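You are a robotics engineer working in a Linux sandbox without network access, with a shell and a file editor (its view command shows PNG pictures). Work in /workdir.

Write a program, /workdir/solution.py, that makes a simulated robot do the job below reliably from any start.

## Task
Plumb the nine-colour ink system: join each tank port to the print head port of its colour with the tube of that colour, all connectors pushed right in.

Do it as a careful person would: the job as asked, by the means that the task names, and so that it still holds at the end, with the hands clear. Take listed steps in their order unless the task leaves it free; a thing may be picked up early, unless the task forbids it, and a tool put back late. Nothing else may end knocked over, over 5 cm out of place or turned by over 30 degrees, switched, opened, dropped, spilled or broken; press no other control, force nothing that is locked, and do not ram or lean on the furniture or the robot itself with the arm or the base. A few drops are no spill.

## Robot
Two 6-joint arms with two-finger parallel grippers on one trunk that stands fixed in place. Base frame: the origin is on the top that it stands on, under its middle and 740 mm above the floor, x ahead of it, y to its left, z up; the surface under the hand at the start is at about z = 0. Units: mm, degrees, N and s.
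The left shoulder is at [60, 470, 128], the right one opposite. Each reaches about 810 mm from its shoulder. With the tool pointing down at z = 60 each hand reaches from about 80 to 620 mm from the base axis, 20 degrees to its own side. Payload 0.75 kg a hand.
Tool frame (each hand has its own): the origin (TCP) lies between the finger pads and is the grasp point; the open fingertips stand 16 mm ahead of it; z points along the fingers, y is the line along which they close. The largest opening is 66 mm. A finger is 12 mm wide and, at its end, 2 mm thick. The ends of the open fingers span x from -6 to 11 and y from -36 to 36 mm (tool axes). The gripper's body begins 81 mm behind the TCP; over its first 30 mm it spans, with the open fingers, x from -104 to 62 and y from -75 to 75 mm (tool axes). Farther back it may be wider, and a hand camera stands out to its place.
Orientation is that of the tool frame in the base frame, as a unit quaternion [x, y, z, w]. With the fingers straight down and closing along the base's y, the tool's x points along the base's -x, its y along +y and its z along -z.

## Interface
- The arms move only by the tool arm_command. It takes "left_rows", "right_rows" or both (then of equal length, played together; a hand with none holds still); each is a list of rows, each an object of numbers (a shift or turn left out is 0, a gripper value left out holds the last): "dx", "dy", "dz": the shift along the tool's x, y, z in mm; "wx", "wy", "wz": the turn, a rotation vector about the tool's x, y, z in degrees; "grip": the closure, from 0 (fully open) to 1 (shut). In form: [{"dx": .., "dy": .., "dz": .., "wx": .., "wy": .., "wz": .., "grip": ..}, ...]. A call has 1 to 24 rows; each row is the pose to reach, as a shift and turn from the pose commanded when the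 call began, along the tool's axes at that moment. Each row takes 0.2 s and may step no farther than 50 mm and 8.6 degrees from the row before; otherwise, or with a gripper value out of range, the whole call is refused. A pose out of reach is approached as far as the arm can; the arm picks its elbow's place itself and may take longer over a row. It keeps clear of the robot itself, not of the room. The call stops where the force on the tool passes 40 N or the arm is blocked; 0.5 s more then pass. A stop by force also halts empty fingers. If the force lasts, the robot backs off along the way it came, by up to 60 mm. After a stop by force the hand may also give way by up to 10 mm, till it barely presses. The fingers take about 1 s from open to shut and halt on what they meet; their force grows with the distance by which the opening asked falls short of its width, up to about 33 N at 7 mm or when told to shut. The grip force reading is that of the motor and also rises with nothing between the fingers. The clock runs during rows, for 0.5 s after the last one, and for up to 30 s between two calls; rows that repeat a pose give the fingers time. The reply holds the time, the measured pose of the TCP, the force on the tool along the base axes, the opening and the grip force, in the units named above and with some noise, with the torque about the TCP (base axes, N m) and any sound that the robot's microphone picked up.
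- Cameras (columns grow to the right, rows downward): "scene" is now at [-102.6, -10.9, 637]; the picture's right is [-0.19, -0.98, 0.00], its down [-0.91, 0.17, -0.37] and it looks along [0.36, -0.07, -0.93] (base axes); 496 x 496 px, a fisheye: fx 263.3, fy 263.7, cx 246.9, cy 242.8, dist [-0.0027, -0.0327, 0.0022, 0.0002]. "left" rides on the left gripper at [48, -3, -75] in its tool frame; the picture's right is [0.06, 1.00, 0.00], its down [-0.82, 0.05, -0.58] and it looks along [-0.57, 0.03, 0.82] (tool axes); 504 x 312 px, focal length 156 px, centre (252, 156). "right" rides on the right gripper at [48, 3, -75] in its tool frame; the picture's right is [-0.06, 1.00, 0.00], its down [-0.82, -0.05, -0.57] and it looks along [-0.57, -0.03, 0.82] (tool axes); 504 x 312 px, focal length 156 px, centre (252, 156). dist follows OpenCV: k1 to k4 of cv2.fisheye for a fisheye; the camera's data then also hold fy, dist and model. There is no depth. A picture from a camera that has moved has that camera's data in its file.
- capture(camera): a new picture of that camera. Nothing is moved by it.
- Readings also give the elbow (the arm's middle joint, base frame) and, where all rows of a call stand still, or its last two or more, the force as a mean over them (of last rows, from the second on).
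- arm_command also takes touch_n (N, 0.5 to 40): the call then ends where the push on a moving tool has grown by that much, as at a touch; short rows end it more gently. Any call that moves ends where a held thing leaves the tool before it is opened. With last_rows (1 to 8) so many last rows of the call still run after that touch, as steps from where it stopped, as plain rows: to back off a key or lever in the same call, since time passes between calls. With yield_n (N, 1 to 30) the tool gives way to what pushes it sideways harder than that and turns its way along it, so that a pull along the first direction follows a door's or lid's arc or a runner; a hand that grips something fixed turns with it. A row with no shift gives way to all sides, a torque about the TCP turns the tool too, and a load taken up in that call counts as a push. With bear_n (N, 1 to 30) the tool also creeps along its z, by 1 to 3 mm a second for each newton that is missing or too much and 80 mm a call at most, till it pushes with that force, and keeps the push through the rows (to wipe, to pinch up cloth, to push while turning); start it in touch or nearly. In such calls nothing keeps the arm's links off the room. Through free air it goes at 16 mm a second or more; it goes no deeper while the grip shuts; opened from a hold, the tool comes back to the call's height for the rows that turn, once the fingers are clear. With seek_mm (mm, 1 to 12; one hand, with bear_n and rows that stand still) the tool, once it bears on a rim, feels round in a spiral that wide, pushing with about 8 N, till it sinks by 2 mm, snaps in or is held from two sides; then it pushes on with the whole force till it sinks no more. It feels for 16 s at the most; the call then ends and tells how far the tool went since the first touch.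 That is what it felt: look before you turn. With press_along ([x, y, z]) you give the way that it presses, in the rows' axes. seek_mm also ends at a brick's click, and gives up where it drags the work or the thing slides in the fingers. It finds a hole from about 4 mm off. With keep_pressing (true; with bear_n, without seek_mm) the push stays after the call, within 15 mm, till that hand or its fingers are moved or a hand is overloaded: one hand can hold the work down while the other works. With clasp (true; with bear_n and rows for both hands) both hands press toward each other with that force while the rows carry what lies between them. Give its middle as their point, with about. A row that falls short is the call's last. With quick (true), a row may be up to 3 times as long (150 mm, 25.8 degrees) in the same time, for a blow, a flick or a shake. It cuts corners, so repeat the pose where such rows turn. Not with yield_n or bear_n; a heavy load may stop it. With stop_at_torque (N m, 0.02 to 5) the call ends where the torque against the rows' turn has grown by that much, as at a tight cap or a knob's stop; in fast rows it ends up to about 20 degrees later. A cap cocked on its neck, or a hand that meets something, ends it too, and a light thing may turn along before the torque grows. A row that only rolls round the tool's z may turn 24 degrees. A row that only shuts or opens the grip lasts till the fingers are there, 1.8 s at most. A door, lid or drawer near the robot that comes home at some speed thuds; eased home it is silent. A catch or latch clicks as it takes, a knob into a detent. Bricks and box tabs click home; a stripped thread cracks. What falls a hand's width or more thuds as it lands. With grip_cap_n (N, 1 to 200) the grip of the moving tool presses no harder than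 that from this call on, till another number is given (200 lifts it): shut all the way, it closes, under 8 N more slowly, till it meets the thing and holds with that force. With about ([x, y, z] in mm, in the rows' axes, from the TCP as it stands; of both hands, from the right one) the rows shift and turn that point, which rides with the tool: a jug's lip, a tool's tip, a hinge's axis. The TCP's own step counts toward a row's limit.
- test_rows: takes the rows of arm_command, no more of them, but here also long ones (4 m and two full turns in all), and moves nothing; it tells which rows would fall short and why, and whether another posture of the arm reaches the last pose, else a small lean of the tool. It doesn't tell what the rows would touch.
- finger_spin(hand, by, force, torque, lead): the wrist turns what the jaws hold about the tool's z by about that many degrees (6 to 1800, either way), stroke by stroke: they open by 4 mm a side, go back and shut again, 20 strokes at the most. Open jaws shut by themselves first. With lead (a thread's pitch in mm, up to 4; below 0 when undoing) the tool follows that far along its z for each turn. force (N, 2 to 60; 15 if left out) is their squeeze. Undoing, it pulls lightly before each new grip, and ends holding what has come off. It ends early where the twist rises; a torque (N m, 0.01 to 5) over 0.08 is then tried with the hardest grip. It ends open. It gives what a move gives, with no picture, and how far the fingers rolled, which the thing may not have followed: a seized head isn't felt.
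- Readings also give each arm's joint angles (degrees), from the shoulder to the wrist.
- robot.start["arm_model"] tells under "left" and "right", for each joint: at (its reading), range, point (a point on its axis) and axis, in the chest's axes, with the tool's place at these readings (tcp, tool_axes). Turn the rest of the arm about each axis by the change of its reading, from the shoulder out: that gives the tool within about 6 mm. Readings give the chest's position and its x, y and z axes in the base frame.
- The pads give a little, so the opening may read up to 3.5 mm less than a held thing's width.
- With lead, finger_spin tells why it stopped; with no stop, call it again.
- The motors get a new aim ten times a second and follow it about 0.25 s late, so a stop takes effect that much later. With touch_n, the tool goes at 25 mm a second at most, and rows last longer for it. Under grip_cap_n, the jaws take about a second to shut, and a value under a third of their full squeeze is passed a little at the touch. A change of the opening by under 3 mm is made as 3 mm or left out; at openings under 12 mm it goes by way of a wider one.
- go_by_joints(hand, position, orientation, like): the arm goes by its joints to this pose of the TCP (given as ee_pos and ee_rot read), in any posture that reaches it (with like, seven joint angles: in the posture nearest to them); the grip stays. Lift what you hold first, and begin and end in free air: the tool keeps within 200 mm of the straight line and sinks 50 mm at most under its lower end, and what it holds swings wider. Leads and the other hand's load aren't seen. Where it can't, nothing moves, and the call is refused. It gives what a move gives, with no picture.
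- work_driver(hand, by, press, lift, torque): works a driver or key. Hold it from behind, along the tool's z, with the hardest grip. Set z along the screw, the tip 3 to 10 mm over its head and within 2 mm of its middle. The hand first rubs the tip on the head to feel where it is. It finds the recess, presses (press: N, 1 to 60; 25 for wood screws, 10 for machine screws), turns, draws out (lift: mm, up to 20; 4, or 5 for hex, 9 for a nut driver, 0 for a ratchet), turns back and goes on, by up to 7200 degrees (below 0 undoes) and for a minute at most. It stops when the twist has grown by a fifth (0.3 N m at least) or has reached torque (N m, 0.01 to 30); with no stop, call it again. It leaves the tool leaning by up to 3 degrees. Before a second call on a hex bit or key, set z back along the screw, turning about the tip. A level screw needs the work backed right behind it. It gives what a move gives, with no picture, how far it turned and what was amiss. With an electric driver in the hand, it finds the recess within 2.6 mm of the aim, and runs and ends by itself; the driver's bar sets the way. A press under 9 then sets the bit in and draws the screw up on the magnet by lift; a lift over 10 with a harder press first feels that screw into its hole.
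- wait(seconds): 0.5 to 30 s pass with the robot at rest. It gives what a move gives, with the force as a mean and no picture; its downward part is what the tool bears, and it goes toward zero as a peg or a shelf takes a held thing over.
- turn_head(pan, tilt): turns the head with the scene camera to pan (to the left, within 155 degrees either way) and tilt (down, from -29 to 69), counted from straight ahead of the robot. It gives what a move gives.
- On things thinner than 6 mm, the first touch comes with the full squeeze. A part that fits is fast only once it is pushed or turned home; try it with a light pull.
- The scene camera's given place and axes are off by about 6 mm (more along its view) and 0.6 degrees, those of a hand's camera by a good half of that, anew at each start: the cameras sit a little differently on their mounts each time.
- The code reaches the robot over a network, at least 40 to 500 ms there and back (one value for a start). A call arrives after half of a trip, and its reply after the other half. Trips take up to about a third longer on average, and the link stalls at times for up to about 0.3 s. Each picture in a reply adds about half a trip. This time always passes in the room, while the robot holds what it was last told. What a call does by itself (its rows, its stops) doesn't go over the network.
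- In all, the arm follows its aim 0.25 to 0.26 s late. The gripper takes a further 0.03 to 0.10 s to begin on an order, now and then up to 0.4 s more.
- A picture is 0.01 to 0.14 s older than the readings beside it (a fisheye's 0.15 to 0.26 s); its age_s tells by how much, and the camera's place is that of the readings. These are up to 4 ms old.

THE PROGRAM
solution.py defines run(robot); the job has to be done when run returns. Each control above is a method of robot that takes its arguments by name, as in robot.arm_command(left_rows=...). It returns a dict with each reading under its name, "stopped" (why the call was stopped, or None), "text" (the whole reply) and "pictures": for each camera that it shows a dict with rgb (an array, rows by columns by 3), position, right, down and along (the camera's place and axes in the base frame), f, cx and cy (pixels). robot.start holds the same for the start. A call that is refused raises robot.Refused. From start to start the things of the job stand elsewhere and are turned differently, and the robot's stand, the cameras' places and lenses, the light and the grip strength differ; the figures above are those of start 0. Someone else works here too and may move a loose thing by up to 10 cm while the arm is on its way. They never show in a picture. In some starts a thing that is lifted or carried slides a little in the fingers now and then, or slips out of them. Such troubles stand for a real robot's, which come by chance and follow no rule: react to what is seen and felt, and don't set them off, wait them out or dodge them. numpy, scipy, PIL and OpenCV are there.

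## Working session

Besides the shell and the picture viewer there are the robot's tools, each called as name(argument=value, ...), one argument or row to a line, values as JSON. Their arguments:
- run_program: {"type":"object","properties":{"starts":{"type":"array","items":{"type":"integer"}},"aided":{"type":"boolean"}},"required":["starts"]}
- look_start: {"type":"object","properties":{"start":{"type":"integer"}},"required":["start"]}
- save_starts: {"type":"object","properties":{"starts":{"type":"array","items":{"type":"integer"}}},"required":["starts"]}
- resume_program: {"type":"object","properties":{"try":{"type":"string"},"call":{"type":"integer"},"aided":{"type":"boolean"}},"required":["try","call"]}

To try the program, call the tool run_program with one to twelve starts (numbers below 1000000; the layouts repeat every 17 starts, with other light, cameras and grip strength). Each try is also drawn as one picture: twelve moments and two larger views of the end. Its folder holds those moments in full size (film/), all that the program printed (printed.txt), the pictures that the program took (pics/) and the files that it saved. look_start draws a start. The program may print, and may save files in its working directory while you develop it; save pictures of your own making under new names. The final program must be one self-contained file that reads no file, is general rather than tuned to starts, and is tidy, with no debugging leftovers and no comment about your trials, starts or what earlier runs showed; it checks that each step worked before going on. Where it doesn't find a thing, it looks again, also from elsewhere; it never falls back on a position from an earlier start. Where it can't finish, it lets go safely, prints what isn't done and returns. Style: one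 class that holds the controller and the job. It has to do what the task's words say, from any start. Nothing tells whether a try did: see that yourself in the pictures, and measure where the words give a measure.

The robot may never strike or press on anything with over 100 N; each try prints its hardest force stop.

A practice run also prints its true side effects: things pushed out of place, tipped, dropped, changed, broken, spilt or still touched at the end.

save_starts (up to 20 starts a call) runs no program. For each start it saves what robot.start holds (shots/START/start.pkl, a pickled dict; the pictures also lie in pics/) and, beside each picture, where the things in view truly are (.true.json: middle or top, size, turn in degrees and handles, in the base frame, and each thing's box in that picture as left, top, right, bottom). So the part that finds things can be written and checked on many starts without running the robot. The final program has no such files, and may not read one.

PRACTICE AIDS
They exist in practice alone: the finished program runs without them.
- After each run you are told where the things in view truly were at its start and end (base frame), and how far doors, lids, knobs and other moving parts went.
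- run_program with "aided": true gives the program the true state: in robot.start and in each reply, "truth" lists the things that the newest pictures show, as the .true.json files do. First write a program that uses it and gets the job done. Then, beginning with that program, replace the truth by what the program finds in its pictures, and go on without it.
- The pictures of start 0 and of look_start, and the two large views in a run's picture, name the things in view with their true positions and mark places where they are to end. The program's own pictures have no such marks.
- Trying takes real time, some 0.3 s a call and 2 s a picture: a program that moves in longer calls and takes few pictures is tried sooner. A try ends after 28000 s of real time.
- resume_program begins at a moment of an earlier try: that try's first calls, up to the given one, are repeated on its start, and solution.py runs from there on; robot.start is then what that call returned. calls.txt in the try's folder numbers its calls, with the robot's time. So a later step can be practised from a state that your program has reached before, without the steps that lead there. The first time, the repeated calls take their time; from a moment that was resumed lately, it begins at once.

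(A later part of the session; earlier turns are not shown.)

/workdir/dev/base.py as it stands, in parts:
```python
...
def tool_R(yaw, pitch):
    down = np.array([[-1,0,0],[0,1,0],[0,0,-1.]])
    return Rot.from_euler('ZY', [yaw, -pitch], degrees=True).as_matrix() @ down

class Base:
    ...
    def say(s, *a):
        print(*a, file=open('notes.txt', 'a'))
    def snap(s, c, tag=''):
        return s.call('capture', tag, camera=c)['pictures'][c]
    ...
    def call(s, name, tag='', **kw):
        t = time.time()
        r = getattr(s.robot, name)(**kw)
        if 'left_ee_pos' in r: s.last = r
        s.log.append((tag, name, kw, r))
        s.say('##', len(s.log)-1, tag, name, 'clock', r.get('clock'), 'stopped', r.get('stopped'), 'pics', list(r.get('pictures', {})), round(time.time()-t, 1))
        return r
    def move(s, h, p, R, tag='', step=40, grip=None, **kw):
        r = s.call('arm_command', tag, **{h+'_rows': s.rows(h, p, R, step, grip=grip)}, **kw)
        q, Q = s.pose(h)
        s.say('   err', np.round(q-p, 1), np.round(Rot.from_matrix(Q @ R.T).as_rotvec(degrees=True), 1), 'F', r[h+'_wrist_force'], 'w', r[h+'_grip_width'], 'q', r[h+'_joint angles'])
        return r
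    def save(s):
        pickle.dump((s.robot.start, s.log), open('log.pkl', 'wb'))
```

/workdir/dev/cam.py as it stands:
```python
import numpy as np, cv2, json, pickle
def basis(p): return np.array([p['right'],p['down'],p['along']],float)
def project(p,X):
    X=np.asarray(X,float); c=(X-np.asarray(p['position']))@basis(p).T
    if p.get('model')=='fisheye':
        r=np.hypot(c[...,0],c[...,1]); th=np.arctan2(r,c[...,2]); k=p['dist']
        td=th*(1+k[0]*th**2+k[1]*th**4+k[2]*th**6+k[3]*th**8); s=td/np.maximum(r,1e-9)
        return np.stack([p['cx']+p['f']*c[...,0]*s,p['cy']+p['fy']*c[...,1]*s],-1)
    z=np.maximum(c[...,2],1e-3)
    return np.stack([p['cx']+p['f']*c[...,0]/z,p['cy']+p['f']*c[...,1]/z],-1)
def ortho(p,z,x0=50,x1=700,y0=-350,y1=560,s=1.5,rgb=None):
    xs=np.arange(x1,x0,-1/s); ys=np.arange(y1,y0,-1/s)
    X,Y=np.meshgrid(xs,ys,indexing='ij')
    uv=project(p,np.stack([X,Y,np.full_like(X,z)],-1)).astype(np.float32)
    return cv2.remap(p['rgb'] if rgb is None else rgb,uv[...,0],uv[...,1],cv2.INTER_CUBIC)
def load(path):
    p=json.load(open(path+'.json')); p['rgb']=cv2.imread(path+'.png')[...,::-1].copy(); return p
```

```bash
cd /workdir; cat > dev/kin.py <<'E'
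import numpy as np
from scipy.spatial.transform import Rotation as Rot
def rotv(v): return Rot.from_rotvec(v).as_matrix()
class Kin:
    def __init__(s, start, h):
        m = start['arm_model'][h]; k = [i for i,r in enumerate(m['range']) if r[1] > r[0]]
        s.k = k
        s.at = np.radians(m['at'])[k]; s.rng = np.radians(m['range'])[k]
        s.pt = np.array(m['point'])[k] + start['chest position']; s.ax = np.array(m['axis'])[k]
        s.ax /= np.linalg.norm(s.ax, axis=1)[:, None]
        s.tcp = np.array(m['tcp']) + start['chest position']; s.R = Rot.from_matrix(np.array(m['tool_axes']).T).as_matrix()
    def fk(s, q):
        R, t = np.eye(3), np.zeros(3); A, P = [], []
        for a, p, d in zip(s.ax, s.pt, q - s.at):
            A.append(R @ a); P.append(R @ p + t)
            Q = rotv(a*d); t = t + R @ (p - Q @ p); R = R @ Q
        p = R @ s.tcp + t; A = np.array(A)
        return p, R @ s.R, np.vstack([np.cross(A, p - np.array(P)).T, A.T])
    def ik(s, p, R, q):
        q = np.array(q, float); W = np.array([1,1,1,200,200,200.])
        for _ in range(60):
            p0, R0, J = s.fk(q)
            e = np.r_[p - p0, Rot.from_matrix(R @ R0.T).as_rotvec()] * W
            if np.linalg.norm(e) < 1e-3: break
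            J = J * W[:, None]
            d = np.linalg.solve(J.T @ J + 1*np.eye(6), J.T @ e)
            q = np.clip(q + d * min(1, 0.3/np.abs(d).max()), s.rng[:,0], s.rng[:,1])
        return q, np.linalg.norm(e)
E
python3 - <<'E'
import sys; sys.path.insert(0,'dev')
from kin import *; from base import tool_R
import pickle
np.set_printoptions(precision=1,suppress=True,linewidth=200)
st,log=pickle.load(open('runs/003_start0/log.pkl','rb'))
K={h:Kin(st,h) for h in ('left','right')}
for tag,n,kw,r in log:
    if n=='arm_command':
        h='left' if 'left_rows' in kw else 'right'
        q=np.radians(r[h+'_joint angles'])[K[h].k]
        p,R,J=K[h].fk(q)
        print(h,p-r[h+'_ee_pos'],Rot.from_matrix(R@Rot.from_quat(r[h+'_ee_rot']).as_matrix().T).as_rotvec(degrees=True))
for a in (15,25):
  for h,yaw,pts in [('left',90,[(150,330),(150,400),(190,480),(300,300),(300,500),(460,300),(460,500)]),('left',0,[(485,450),(485,300),(485,140)]),('right',-90,[(80,-100),(130,-100),(200,-280),(300,-60),(470,-60),(470,-280)]),('right',0,[(485,50),(485,-80),(485,-210)])]:
    for x,y in pts:
        q,e=K[h].ik(np.array([x,y,16 if yaw else 42.]),tool_R(yaw,a),K[h].at)
        print(a,h,yaw,x,y,np.degrees(q),round(e,1))
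E
```

```text
left [ 0.3 -0.  -0.4] [ 0.   0.1 -0. ]
left [0.6 0.4 0.2] [-0.1 -0.  -0. ]
left [ 0.5  0.2 -0.4] [ 0.  -0.1  0. ]
left [ 0.1  0.  -0.3] [ 0.   0.  -0.1]
left [-0.1 -0.2 -0.2] [-0.  0. -0.]
left [0.3 0.1 0. ] [ 0.  -0.1 -0.1]
right [ 0.2  0.3 -0.1] [-0.  0.  0.]
right [ 0.4  0.  -0.4] [-0. -0. -0.]
right [ 0.1  0.5 -0.6] [0.  0.1 0.1]
right [-0.   0.  -0.8] [-0. -0. -0.]
15 left 90 150 330 [ 64.9  -8.8 147.3  -7.7  55.4 160. ] 0.0
15 left 90 150 400 [ 53.6 -21.1 158.3 -10.7  55.4 150.6] 0.0
15 left 90 190 480 [ 17.8 -24.7 160.9 -18.7  50.1 120.6] 0.0
15 left 90 300 300 [ 42.8   9.4 123.8 -13.   57.8 140.7] 0.0
15 left 90 300 500 [  5.2  -3.8 141.6 -21.1  45.6 110.4] 0.0
15 left 90 460 300 [ 29.   29.2  91.2 -14.1  67.6 125.3] 0.0
15 left 90 460 500 [  3.1  20.3 106.4 -18.2  55.5 103.7] 0.0
15 left 0 485 450 [  3.1  13.4 111.4  -1.2  40.3   3.9] 0.0
15 left 0 485 300 [ 24.5  19.1 102.5  -8.7  45.1  29.9] 0.0
15 left 0 485 140 [ 41.5  34.2  76.7 -11.6  58.2  46.6] 0.0
15 right -90 80 -100 [ 87.3  23.6 100.9  -0.7  70.5 175. ] 9.1
15 right -90 130 -100 [ 80.6  24.4  99.5  -2.6  70.9 171.7] 0.0
15 right -90 200 -280 [ 59.9   2.2 133.9  -8.8  57.2 155.6] 0.0
15 right -90 300 -60 [ 62.6  40.5  70.6  -6.9  82.3 154.2] 0.0
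15 right -90 470 -60 [ 48.4  63.5  20.7  -9.8 103.7 137.1] 52.2
15 right -90 470 -280 [ 30.5  32.3  85.7 -13.7  70.3 126. ] 0.0
15 right 0 485 50 [ 54.3  62.2  19.2 -11.3  86.5  54. ] 53.7
15 right 0 485 -80 [ 46.3  43.1  60.7 -11.8  66.2  50. ] 0.0
15 right 0 485 -210 [ 34.9  26.4  90.3 -10.9  51.4  40.7] 0.0
25 left 90 150 330 [ 68.2  -1.5 142.2 -10.1  63.  164.6] 0.0
25 left 90 150 400 [ 59.8 -12.3 154.4 -14.1  60.6 159.2] 0.0
25 left 90 190 480 [ 29.8 -18.3 159.7 -26.6  54.7 138.4] 0.0
25 left 90 300 300 [ 46.7  14.4 119.2 -18.4  66.3 147.1] 0.0
25 left 90 300 500 [ 12.8  -0.8 141.4 -32.4  50.1 126.1] 0.0
25 left 90 460 300 [ 32.5  33.1  86.8 -21.6  75.2 130.8] 0.0
25 left 90 460 500 [  7.8  22.2 106.2 -29.3  58.8 114.7] 0.0
25 left 0 485 450 [  3.4   9.7 119.7  -3.3  25.7   6. ] 0.0
25 left 0 485 300 [ 26.5  15.7 110.5 -20.4  32.8  41.6] 0.0
25 left 0 485 140 [ 44.1  30.8  85.3 -23.3  47.9  57.4] 0.0
25 right -90 80 -100 [ 87.5  30.   92.5  -1.1  82.5 175. ] 9.9
25 right -90 130 -100 [ 81.3  30.8  91.   -3.7  82.9 172.5] 0.0
25 right -90 200 -280 [ 63.    8.4 128.5 -12.1  66.2 160.1] 0.0
25 right -90 300 -60 [ 64.1  47.9  59.1 -10.7  95.6 155.2] 0.0
25 right -90 470 -60 [ 50.3  62.5  21.  -15.3 109.9 138.1] 66.5
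25 right -90 470 -280 [ 33.8  36.4  80.7 -21.   78.2 130.9] 0.0
25 right 0 485 50 [ 56.8  63.   19.2 -20.2  80.8  57.4] 54.0
25 right 0 485 -80 [ 48.9  39.   70.6 -22.7  55.6  59.3] 0.0
25 right 0 485 -210 [ 37.4  23.2  98.4 -23.2  40.5  52.7] 0.0
```

```bash
cd /workdir; cat dev/base.py > solution.py; cat >> solution.py <<'E'

def run(robot):
    b = Base(robot)
    try:
        b.move('left', [300, 60, 130], tool_R(90, 0))
        b.move('right', [280, -120, 170], tool_R(20, 30))
        b.move('right', [300, -70, 120], tool_R(90, 40))
        b.snap('right')
        b.move('left', [300, 60, 130], tool_R(0, 0))
        b.snap('right')
        b.move('left', [300, 60, 130], tool_R(90, 0), grip=0.8)
        b.call('wait', seconds=1); b.snap('right'); b.snap('left')
        b.move('right', [350, -200, 170], tool_R(0, 20))
        for g in (0.5, 0.7, 1.0, 0.0):
            b.call('arm_command', left_rows=[dict(grip=g)]); b.snap('left'); b.say(g, b.last['left_grip_width'], b.last['left_grasp_force'])
        for y in (450, 400, 350, 300, 250, 200, 150):
            b.move('left', [450, y, 70], tool_R(0, 22)); b.snap('left')
            b.move('left', [480, y, 50], tool_R(0, 22)); b.snap('left')
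        b.move('left', [350, 300, 150], tool_R(0, 22)); b.snap('left')
        for y in (-200, -150, -100, -50, 0):
            b.move('right', [450, y, 70], tool_R(0, 22)); b.snap('right')
            b.move('right', [480, y, 50], tool_R(0, 22)); b.snap('right')
    finally:
        b.save()
E
cat > dev/sheet.py <<'E'
import sys,cv2,glob,numpy as np
def sheet(ims,out,cols=3,scale=1.3,labels=None):
    ims=[cv2.resize(i,None,fx=scale,fy=scale,interpolation=cv2.INTER_CUBIC) for i in ims]
    H=max(i.shape[0] for i in ims);W=max(i.shape[1] for i in ims)
    o=np.zeros((H*((len(ims)+cols-1)//cols),W*cols,3),np.uint8)
    for k,i in enumerate(ims):
        if labels: cv2.putText(i,str(labels[k]),(4,14),0,0.5,(0,255,255),1)
        o[k//cols*H:k//cols*H+i.shape[0],k%cols*W:k%cols*W+i.shape[1]]=i
    cv2.imwrite(out,o)
if __name__=='__main__':
    run=sys.argv[1]
    if run=='last': run=sorted(glob.glob('runs/*'))[-1]
    fs=sorted(glob.glob(run+'/pics/*.png'),key=lambda f:int(f.split('/')[-1].split('_')[0]))[3:]
    a,b=int(sys.argv[2]),int(sys.argv[3]); fs=fs[a:b or None]
    ims=[cv2.imread(f)[::-1,::-1].copy() if 'scene' not in f else cv2.imread(f)[30:342] for f in fs]
    sheet(ims,'pics/a.png',int(sys.argv[4]) if len(sys.argv)>4 else 3,float(sys.argv[5]) if len(sys.argv)>5 else 1.3,[f.split('/')[-1] for f in fs])
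E
```

```text
(no output)
```

run_program(
  starts=[0],
  aided=true,
)

```text
start 0: the program ran to its end; ended at 71 s after 69 calls; force stops 0; side effects: none; picture: runs/005_start0/film.png
truly, at the start (base frame, mm): yellow ink tube middle [183.0, 65.0, 3.0]; yellow tube connector middle [150.0, 356.0, 6.0], turned 6.0 degrees; yellow tube connector middle [215.0, -226.0, 6.0], turned 6.0 degrees; blue ink tube middle [237.0, 171.0, 3.0]; blue tube connector middle [241.0, 464.0, 6.0], turned -1.0 degrees; blue tube connector middle [233.0, -122.0, 6.0], turned -1.0 degrees; orange ink tube middle [278.0, 75.0, 3.0]; orange tube connector middle [276.0, 368.0, 6.0], turned 0.0 degrees; orange tube connector middle [279.0, -218.0, 6.0], turned 0.0 degrees; black ink tube middle [310.0, 134.0, 3.0]; black tube connector middle [366.0, 418.0, 6.0], turned -22.0 degrees; black tube connector middle [300.0, -158.0, 6.0], turned 0.0 degrees; pink ink tube middle [306.0, 186.0, 3.0]; pink tube connector middle [283.0, 478.0, 6.0], turned 5.0 degrees; pink tube connector middle [318.0, -107.0, 6.0], turned 2.0 degrees; green ink tube middle [357.0, 117.0, 3.0]
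truly, at the end (base frame, mm): yellow ink tube middle [183.0, 65.0, 3.0]; yellow tube connector middle [150.0, 356.0, 6.0], turned 6.0 degrees; yellow tube connector middle [215.0, -226.0, 6.0], turned 6.0 degrees; blue ink tube middle [237.0, 171.0, 3.0]; blue tube connector middle [241.0, 464.0, 6.0], turned -1.0 degrees; blue tube connector middle [233.0, -122.0, 6.0], turned -1.0 degrees; orange ink tube middle [278.0, 75.0, 3.0]; orange tube connector middle [276.0, 368.0, 6.0], turned 0.0 degrees; black ink tube middle [310.0, 134.0, 3.0]; black tube connector middle [366.0, 418.0, 6.0], turned -22.0 degrees; pink ink tube middle [306.0, 186.0, 3.0]; pink tube connector middle [283.0, 478.0, 6.0], turned 5.0 degrees; green ink tube middle [357.0, 117.0, 3.0]; green tube connector middle [377.0, 408.0, 6.0], turned -13.0 degrees; grey ink tube middle [390.0, 108.0, 3.0]; grey tube connector middle [390.0, 401.0, 6.0], turned 0.0 degrees
```

```bash
cd /workdir; cat $(ls -d runs/*|tail -1)/notes.txt | grep -v '^##' | cut -c1-200 | head -14; python3 dev/sheet.py last 0 8 3 1.3
```

```text
   err [-0.2  4.3 -0.4] [ 0.3 -0.  -0.2] F [-3.2, 7.5, -1.5] w 65.9 q [59.5, 24.0, 0.0, 75.3, -0.2, 81.0, 149.3]
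   err [-0.7 -6.5 -2.1] [-0.8  0.2 -0.4] F [-1.9, -5.6, -2.4] w 65.9 q [68.0, -1.7, 0.0, 108.8, -26.9, 56.0, 60.0]
   err [-0.7  4.   0. ] [ 0.  -0.6  0.7] F [-6.4, -5.0, -1.0] w 65.9 q [49.1, 8.1, 0.0, 110.5, 43.7, 37.5, -71.6]
   err [ 0.4 -0.9 -0.5] [ 0.2 -0.1  0.7] F [-1.1, 0.6, 0.1] w 65.9 q [59.7, 24.9, 0.0, 73.9, -0.1, 81.3, 60.4]
   err [ 0.5 -2.3 -0.5] [-0.1  0.1 -0.9] F [-0.7, 1.8, -0.7] w 12.7 q [59.7, 24.9, 0.0, 73.9, 0.1, 81.1, 148.7]
   err [-2.4  0.3 -1.9] [0.2 0.1 0.2] F [-4.8, -5.7, -2.6] w 65.9 q [50.8, -0.6, 0.0, 104.6, -16.9, 64.0, 56.4]
0.5 32.7 0.1
0.7 19.7 0.2
1.0 0.0 25.8
0.0 65.9 0.1
   err [ 0.5 -1.8  3.3] [-0.8 -0.1 -0.2] F [-0.3, 0.2, 2.4] w 65.9 q [3.5, 1.5, 0.0, 122.6, -1.0, 33.8, 4.2]
   err [-6.3  0.5 -3.8] [-0.3  0.9 -0.1] F [-5.6, 0.4, 1.0] w 65.9 q [3.1, 8.8, 0.0, 118.8, -1.5, 31.5, 4.1]
   err [ 7.2  2.2 -9.4] [0.5 0.4 0.2] F [5.7, -1.7, -1.6] w 65.9 q [12.1, 5.3, 0.0, 120.3, -9.0, 33.7, 18.7]
   err [-6.6 -1.3  8.3] [ 0.1 -0.3  0.1] F [-4.9, 1.5, 0.6] w 65.9 q [12.0, 8.0, 0.0, 117.3, -8.4, 33.2, 18.2]
```

View /workdir/pics/a.png

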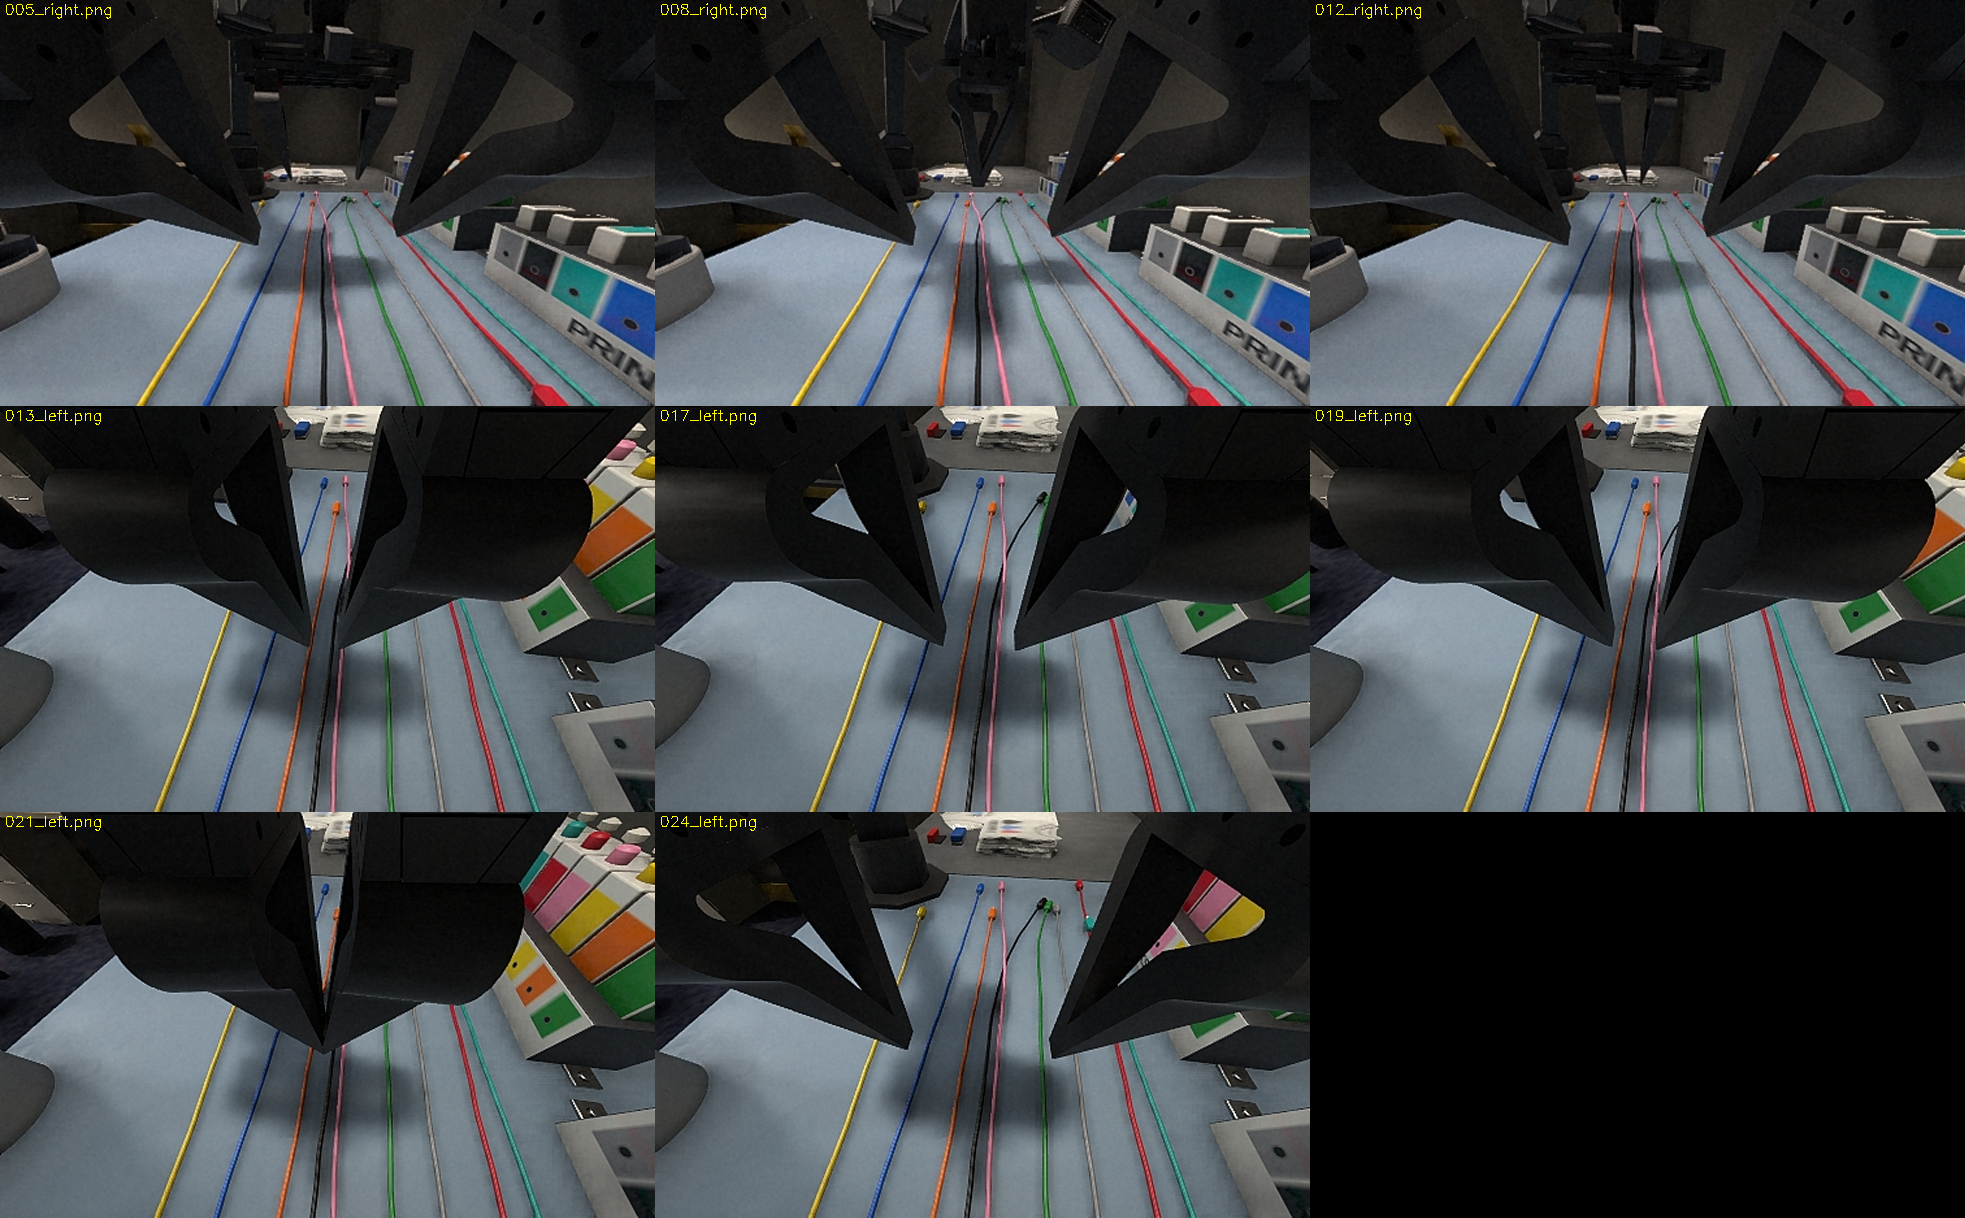

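```bash
cd /workdir; python3 - <<'E'
import sys; sys.path.insert(0,'dev')
from cam import *
import pickle
from scipy.spatial.transform import Rotation as Rot
st,log=pickle.load(open('runs/005_start0/log.pkl','rb'))
last=None; out=[]
for tag,n,kw,r in log[:12]:
    if n!='capture': last=r; continue
    if kw['camera']!='right': continue
    p=r['pictures']['right']; t=np.array(last['left_ee_pos']); R=Rot.from_quat(last['left_ee_rot']).as_matrix()
    u=R[:,0] if len(out)==1 else R[:,1]
    s=3.5; A,B=np.meshgrid(np.arange(-90 if len(out)!=1 else -120,90,1/s),np.arange(-170,30,1/s))
    uv=project(p,t+A[...,None]*u+B[...,None]*R[:,2]).astype(np.float32)
    o=cv2.remap(p['rgb'],uv[...,0],uv[...,1],cv2.INTER_CUBIC); o=(255*(o/255.)**0.45).astype(np.uint8)
    o[::70,::5]=(255,0,0); o[::5,35::70]=(255,0,0)
    out.append(o)
cv2.imwrite('pics/a.png',np.hstack(out)[...,::-1])
E
```

```text
(no output)
```

View /workdir/pics/a.png

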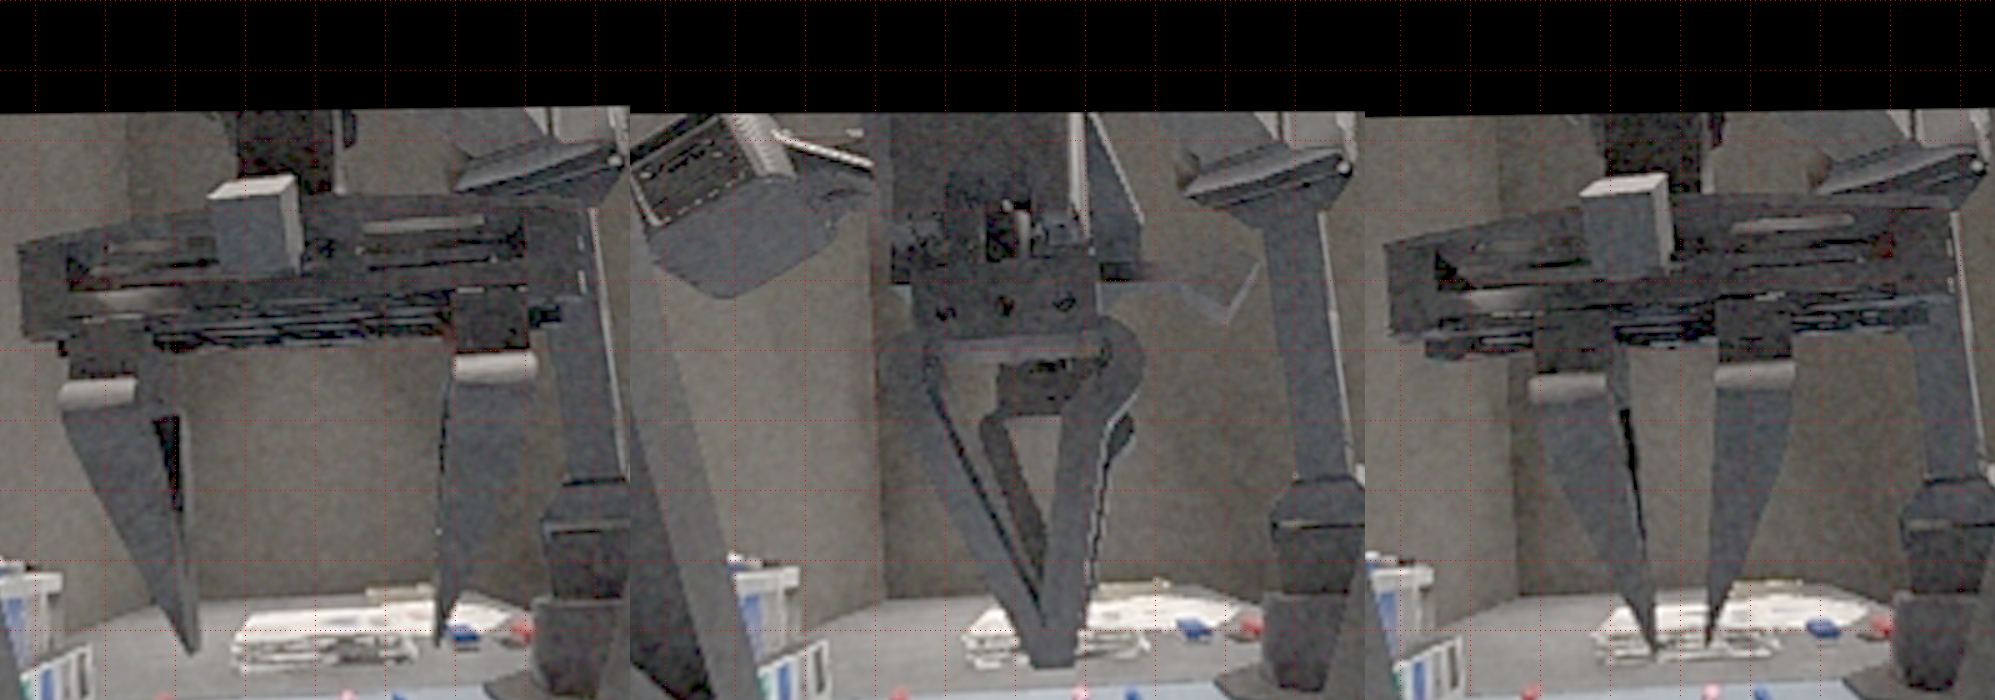

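```bash
cd /workdir; python3 - <<'E'
import sys; sys.path.insert(0,'dev')
from cam import *
import pickle
st,log=pickle.load(open('runs/005_start0/log.pkl','rb'))
pics=[(kw['camera'],r['pictures'][kw['camera']]) for tag,n,kw,r in log if n=='capture'][8:]
out=[]
for c,p in pics[0:15:2]+pics[15::2]:
    s=2.4; y0=520 if c=='left' else 140
    Y,Z=np.meshgrid(np.arange(y0,y0-410,-1/s),np.arange(85,-15,-1/s))
    uv=project(p,np.stack([np.full_like(Y,503),Y,Z],-1)).astype(np.float32)
    o=cv2.remap(p['rgb'],uv[...,0],uv[...,1],cv2.INTER_CUBIC)
    o[12::48,::5]=(255,0,0); o[::5,48::120]=(255,0,0)
    out.append(o)
out.append(out[0]*0)
cv2.imwrite('pics/a.png',np.hstack([np.vstack(out[:7]),np.vstack(out[7:14])])[...,::-1])
E
```

```text
(no output)
```

View /workdir/pics/a.png

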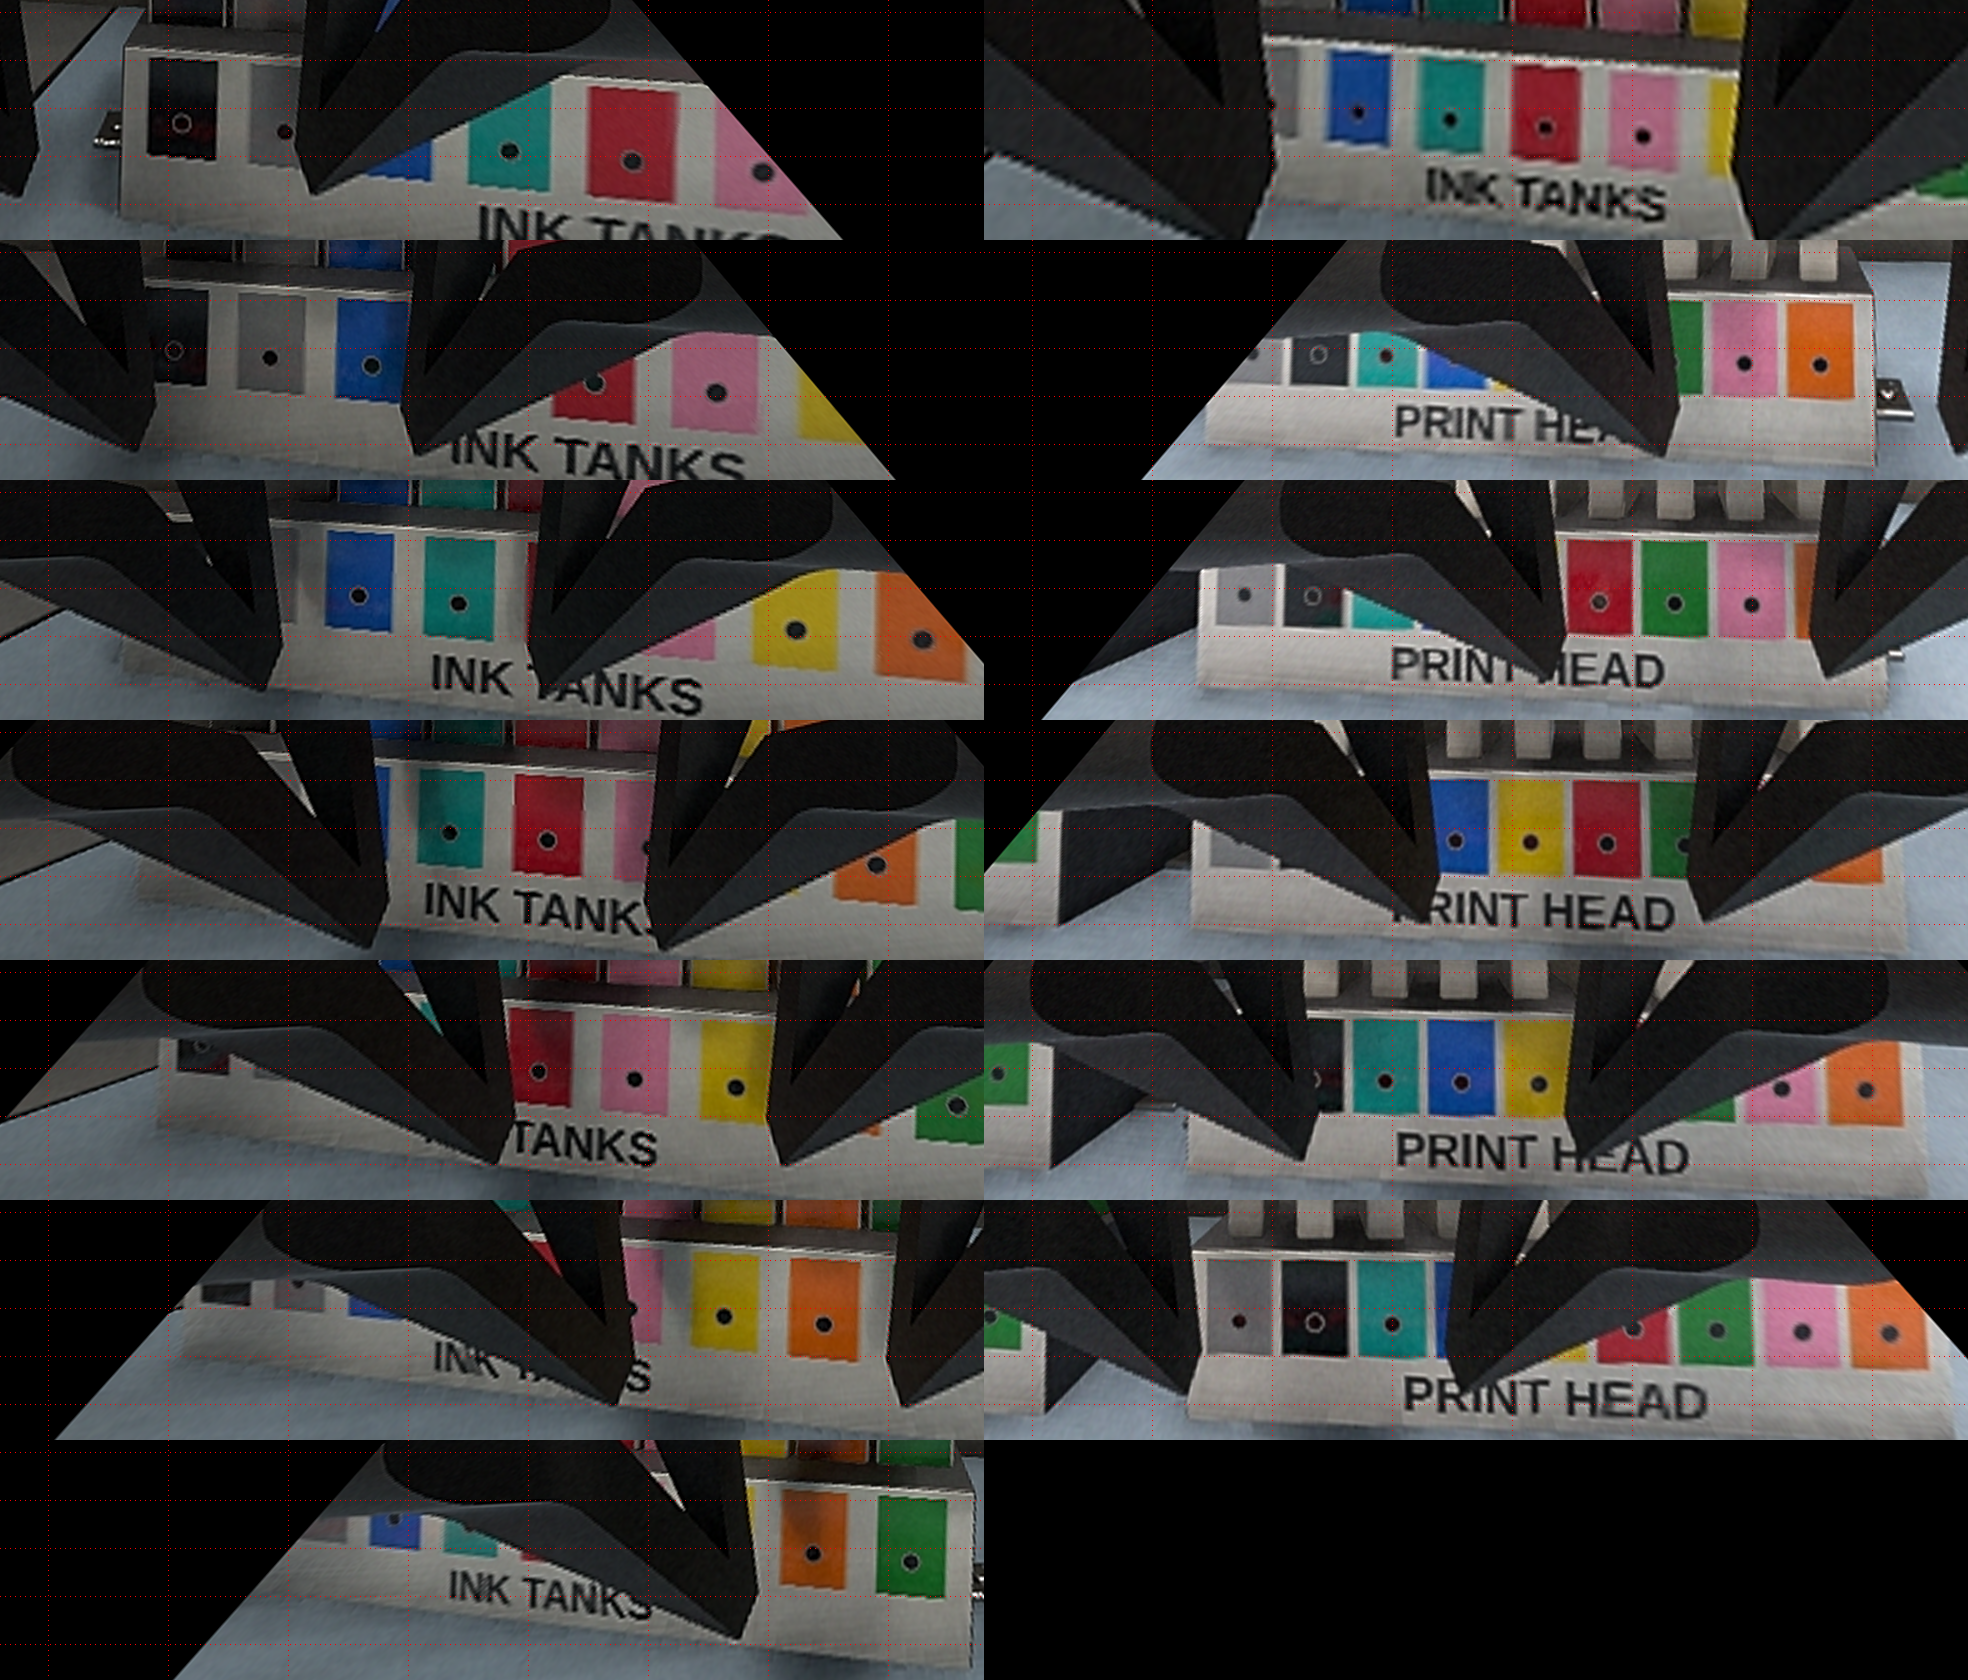

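```bash
cd /workdir; cat > dev/fit1.py <<'E'
import sys; sys.path.insert(0,'dev')
from cam import *
import pickle
from scipy.spatial.transform import Rotation as Rot
from scipy.optimize import least_squares
from scipy.ndimage import map_coordinates
np.set_printoptions(precision=2,suppress=True,linewidth=200)
COL=dict(black=(.12,.12,.14),grey=(.62,.62,.64),blue=(.1,.35,.85),teal=(.1,.72,.68),red=(.85,.12,.2),pink=(1,.6,.78),yellow=(1,.9,.12),orange=(1,.5,.12),green=(.18,.65,.2))
ORD={'left':'black grey blue teal red pink yellow orange green'.split(),'right':'grey black teal blue yellow red green pink orange'.split()}
def edges(h,pitch,w=26,zb=-13,zt=25):
    P=[];N=[];S=[]
    for i,c in enumerate(ORD[h]):
        y=(4-i)*pitch; s=np.log(1.05)-np.log(np.array(COL[c])+.05)
        for t in np.linspace(.1,.9,7):
            for sg in (-1,1): P.append([0,y+sg*w/2,zb+t*(zt-zb)]);N.append([0,sg,0]);S.append(s)
        for t in np.linspace(-.38,.38,5):
            P.append([0,y+t*w,zb]);N.append([0,0,-1]);S.append(s)
            P.append([0,y+t*w,zt]);N.append([0,0,1]);S.append(s)
    return np.array(P,float),np.array(N,float),np.array(S)
def proj(p,pose,X,c):
    pose=np.atleast_2d(pose); R=Rot.from_rotvec(pose[:,3:]*np.pi/180).as_matrix()
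    Xw=np.einsum('kij,nj->kni',R,X-c)+c+pose[:,None,:3]
    return project(p,Xw)
def samp(L,uv):
    sh=uv.shape[:-1]; u=uv.reshape(-1,uv.shape[-2],2).astype(np.float32)
    return cv2.remap(L,u[...,0],u[...,1],cv2.INTER_LINEAR,borderMode=cv2.BORDER_REPLICATE).reshape(*sh,-1)
def fit(p,h,o,pitch,c,seed=0,mu=None,sd=None):
    rng=np.random.default_rng(seed)
    P,N,S=edges(h,pitch); P=P+o
    L=np.log(cv2.GaussianBlur(p['rgb'].astype(np.float32),(0,0),0.6)+6)
    mu=np.zeros(6) if mu is None else mu; sd=np.array([6,6,6,3.5,3.5,3.5]) if sd is None else sd
    C=np.diag(sd**2)
    for it,d in enumerate([5,5,4,4,3,3,3,2,2,2,1.5,1.5,1.5,1.5]):
        X=rng.multivariate_normal(mu,C,800)
        D=samp(L,proj(p,X,P+min(d,2 if h=='right' else 9)*N,c))-samp(L,proj(p,X,P-d*N,c))
        sc=np.exp(-((D-S)**2).sum(-1)/(0.25*(S**2).sum(-1))).sum(1)
        e=X[np.argsort(-sc)[:40]]; mu=e.mean(0); C=np.cov(e.T)*1.3+np.diag([.02]*6)
    return mu,sc.max()
def measure(p,h,o,pitch,c,mu,dims):
    P,N,S=edges(h,pitch,*dims); P=P+o
    I=p['rgb'].astype(np.float32); t=np.linspace(-2,2,21)
    pr=samp(I,proj(p,mu,(P[:,None]+t[None,:,None]*N[:,None]).reshape(-1,3),c)).reshape(len(P),-1,3)
    a=pr[:,:3].mean(1);b=pr[:,-3:].mean(1); D=np.log(b+6)-np.log(a+6)
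    f=((pr-a[:,None])*(b-a)[:,None]).sum(-1)/(((b-a)**2).sum(-1)[:,None]+1e-6)
    off=2.1-f.sum(1)*0.2
    uv=proj(p,mu,P+off[:,None]*N,c)[0]
    ok=(((D-S)**2).sum(-1)<0.25*(S**2).sum(-1))&(abs(off)<1.3)&(uv>3).all(1)&(uv<[500,308]).all(1)
    return ok,uv
def back(p,pose,uv,o,c):
    R=Rot.from_rotvec(pose[3:]*np.pi/180).as_matrix()
    d=np.c_[(uv-[p['cx'],p['cy']])/p['f'],np.ones(len(uv))]@basis(p)@R
    e=R.T@(p['position']-c-pose[:3])+c
    return e+d*((o[0]-e[0])/d[:,0])[:,None]-o
if __name__=='__main__':
    st,log=pickle.load(open('runs/005_start0/log.pkl','rb'))
    V=[];last=None
    for tag,n,kw,r in log:
        if n!='capture': last=r
        else: V.append((kw['camera'],r['pictures'][kw['camera']],last))
    V=V[8:]; res=[]
    for h,p,last in V:
        o=np.array([503,297,35.]) if h=='left' else np.array([503,-78,35.]); pitch=38 if h=='left' else 30
        c=np.array(last[h+'_ee_pos'])
        mu,sc=max((fit(p,h,o,pitch,c,s) for s in range(2)),key=lambda t:t[1])
        res.append(mu); print(h,c,mu,round(sc))
    pickle.dump((V,res),open('dev/fit1.pkl','wb'))
E
time python3 dev/fit1.py
```

```text
left [450.5 448.2  73.3] [-10.42  -1.29   5.79   1.29  -0.27  -4.84] 77
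left [473.7 450.5  46.2] [-12.43  -1.25   7.39   1.62  -1.41  -4.02] 57
left [457.2 402.2  60.6] [-9.41 -0.57  5.33  0.98 -1.02 -5.24] 75
left [473.4 398.7  58.3] [-9.93 -0.56  5.71  0.91 -0.69 -5.03] 81
left [456.9 350.3  61.4] [-9.8  -0.65  6.22  1.19 -0.23 -5.01] 78
left [472.8 349.4  58.4] [-10.91  -0.48   5.36   1.27  -2.3   -4.8 ] 78
left [451.9 302.8  59.3] [-10.31  -0.79   6.3    1.38  -0.61  -4.74] 81
left [478.  298.8  60.7] [-10.44  -0.62   7.2    1.63   0.04  -4.61] 104
left [453.4 251.1  67.1] [-11.08  -0.88   5.18   1.5   -1.82  -4.62] 68
left [476.6 248.4  53.7] [-10.19  -0.56   7.     1.51  -0.27  -4.6 ] 77
left [453.2 202.   66.6] [-8.98 -1.35  5.39  1.82 -0.67 -4.25] 67
left [477.2 199.2  54.4] [-10.88  -0.51   6.86   1.43  -1.35  -4.7 ] 66
left [452.9 150.8  69.9] [-9.58 -0.91  5.5   1.71 -0.94 -4.33] 57
left [478.2 148.7  50. ] [-10.01  -0.83   5.99   1.71  -1.92  -4.39] 52
left [355.3 296.2 144.4] [-14.47  -0.27  -0.2    1.34  -1.99  -4.79] 54
right [ 446.  -201.6   70.8] [-6.63 -7.23  2.99 -0.24  0.28 -2.21] 69
right [ 479.1 -199.4   50.2] [-5.99 -6.77  3.83  0.06  1.12 -2.16] 63
right [ 454.  -151.8   68.4] [-5.83 -7.96  3.01 -0.12  0.41 -2.01] 85
right [ 477.8 -150.    50.7] [-4.97 -7.02  4.13  0.07  2.28 -1.94] 77
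right [ 451.9 -100.1   69.1] [-7.15 -7.87  3.15 -0.5  -0.5  -2.08] 76
right [478.4 -99.7  50.7] [-7.05 -7.27  3.51 -0.43 -1.39 -2.24] 89
right [451.5 -49.1  69.2] [-6.71 -7.42  3.04 -0.64 -0.49 -2.44] 81
right [478.2 -49.8  50.4] [-6.39 -7.4   4.38 -0.62  0.32 -2.28] 83
right [453.8  -1.   70.9] [-6.24 -7.43  4.01 -0.63  0.58 -2.35] 95
right [478.7   1.8  50.2] [-6.25 -7.58  4.72 -0.63  1.11 -2.34] 75
real	0m47.636s
user	0m41.311s
sys	0m7.441s
```

```bash
cd /workdir; cat > dev/fit2.py <<'E'
from fit1 import *
V,res=pickle.load(open('dev/fit1.pkl','rb'))
for hh,pitch in (('left',38),('right',30)):
    o=np.array([503,297,35.]) if hh=='left' else np.array([503,-78,35.])
    W=[(p,np.array(l[h+'_ee_pos']),m) for (h,p,l),m in zip(V,res) if h==hh]
    mus=np.array([w[2] for w in W]); dims=np.array([26,-13,25.])
    tex=[]
    for it in range(4):
        M=[measure(p,hh,o,pitch,c,m,dims) for (p,c,_),m in zip(W,mus)]
        def f(x):
            P,N,S=edges(hh,pitch,x[0],-13,x[1]); r=[]
            for k,((p,c,_),(ok,uv)) in enumerate(zip(W,M)):
                r.append(((back(p,x[2+6*k:8+6*k],uv[ok],o,c)-P[ok])*N[ok]).sum(1))
            return np.concatenate(r)
        s=least_squares(f,np.r_[dims[0],dims[2],mus.ravel()],loss='soft_l1',f_scale=.2,max_nfev=12)
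        dims[[0,2]]=s.x[:2]; mus=s.x[2:].reshape(-1,6); print(dims,np.median(abs(s.fun)),len(s.fun))
    print(np.c_[[w[1] for w in W],mus])
    s=5; Y,Z=np.meshgrid(np.arange(185,-185,-1/s),np.arange(40,-45,-1/s))
    for (p,c,_),m in zip(W,mus):
        uv=proj(p,m,np.stack([Y*0,Y,Z],-1).reshape(-1,3)+o,c).reshape(*Y.shape,2).astype(np.float32)
        tex.append(cv2.remap(p['rgb'],uv[...,0],uv[...,1],cv2.INTER_CUBIC))
    t=np.percentile(tex,85,axis=0).astype(np.uint8); t[::50,::5]=(255,0,0); t[::5,25::50]=(255,0,0)
    cv2.imwrite(f'pics/tex_{hh}.png',t[...,::-1])
cv2.imwrite('pics/a.png',np.vstack([cv2.imread(f'pics/tex_{h}.png') for h in ('left','right')]))
E
time python3 dev/fit2.py
```

```text
[ 26.14 -13.    24.57] 0.08403557008489315 1385
[ 26.16 -13.    24.41] 0.07989494293641286 1381
[ 26.16 -13.    24.36] 0.07618241534271064 1374
[ 26.17 -13.    24.31] 0.07671044292061602 1374
[[450.5  448.2   73.3  -10.85  -1.21   7.66   1.52   0.62  -4.61]
 [473.7  450.5   46.2  -11.08  -1.33   8.91   1.81   1.06  -4.35]
 [457.2  402.2   60.6   -9.88  -1.16   7.74   1.39   0.72  -4.73]
 [473.4  398.7   58.3  -10.17  -1.1    7.52   1.5    0.55  -4.66]
 [456.9  350.3   61.4  -10.4   -1.21   7.57   1.5    0.53  -4.6 ]
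 [472.8  349.4   58.4  -10.18  -0.8    7.46   1.54   0.4   -4.65]
 [451.9  302.8   59.3  -10.02  -0.86   8.01   1.54   0.77  -4.66]
 [478.   298.8   60.7  -10.26  -0.53   7.55   1.62   0.56  -4.64]
 [453.4  251.1   67.1   -9.84  -0.82   7.41   1.51   0.49  -4.66]
 [476.6  248.4   53.7   -9.73  -0.48   8.12   1.54   1.44  -4.67]
 [453.2  202.    66.6   -9.82  -0.92   7.09   1.57   0.18  -4.6 ]
 [477.2  199.2   54.4   -9.93  -0.59   7.48   1.61   0.32  -4.6 ]
 [452.9  150.8   69.9  -10.29  -0.7    7.66   1.51   0.21  -4.66]
 [478.2  148.7   50.   -10.26  -0.6    7.63   1.47  -0.15  -4.7 ]
 [355.3  296.2  144.4  -10.78  -1.77   7.27   1.61   0.47  -4.52]]
[ 26.15 -13.    24.34] 0.0862912780833689 1064
[ 26.16 -13.    24.2 ] 0.08593613648591258 1055
[ 26.16 -13.    24.19] 0.08560783167033037 1054
[ 26.16 -13.    24.18] 0.08477248645164082 1054
[[ 446.   -201.6    70.8    -5.82   -7.05    5.92   -0.38    2.45   -2.4 ]
 [ 479.1  -199.4    50.2    -6.34   -6.43    5.59   -0.38    2.61   -2.47]
 [ 454.   -151.8    68.4    -5.74   -7.5     5.     -0.38    1.78   -2.28]
 [ 477.8  -150.     50.7    -6.54   -6.79    5.63   -0.46    2.39   -2.48]
 [ 451.9  -100.1    69.1    -6.03   -7.7     5.32   -0.47    1.58   -2.32]
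 [ 478.4   -99.7    50.7    -6.22   -7.15    5.15   -0.39    1.38   -2.31]
 [ 451.5   -49.1    69.2    -6.13   -7.7     5.31   -0.4     1.33   -2.26]
 [ 478.2   -49.8    50.4    -6.21   -7.31    5.45   -0.37    1.46   -2.28]
 [ 453.8    -1.     70.9    -6.16   -7.57    5.78   -0.38    1.7    -2.18]
 [ 478.7     1.8    50.2    -6.59   -7.5     5.79   -0.37    1.77   -2.16]]
real	0m9.579s
user	0m15.145s
sys	0m0.782s
```

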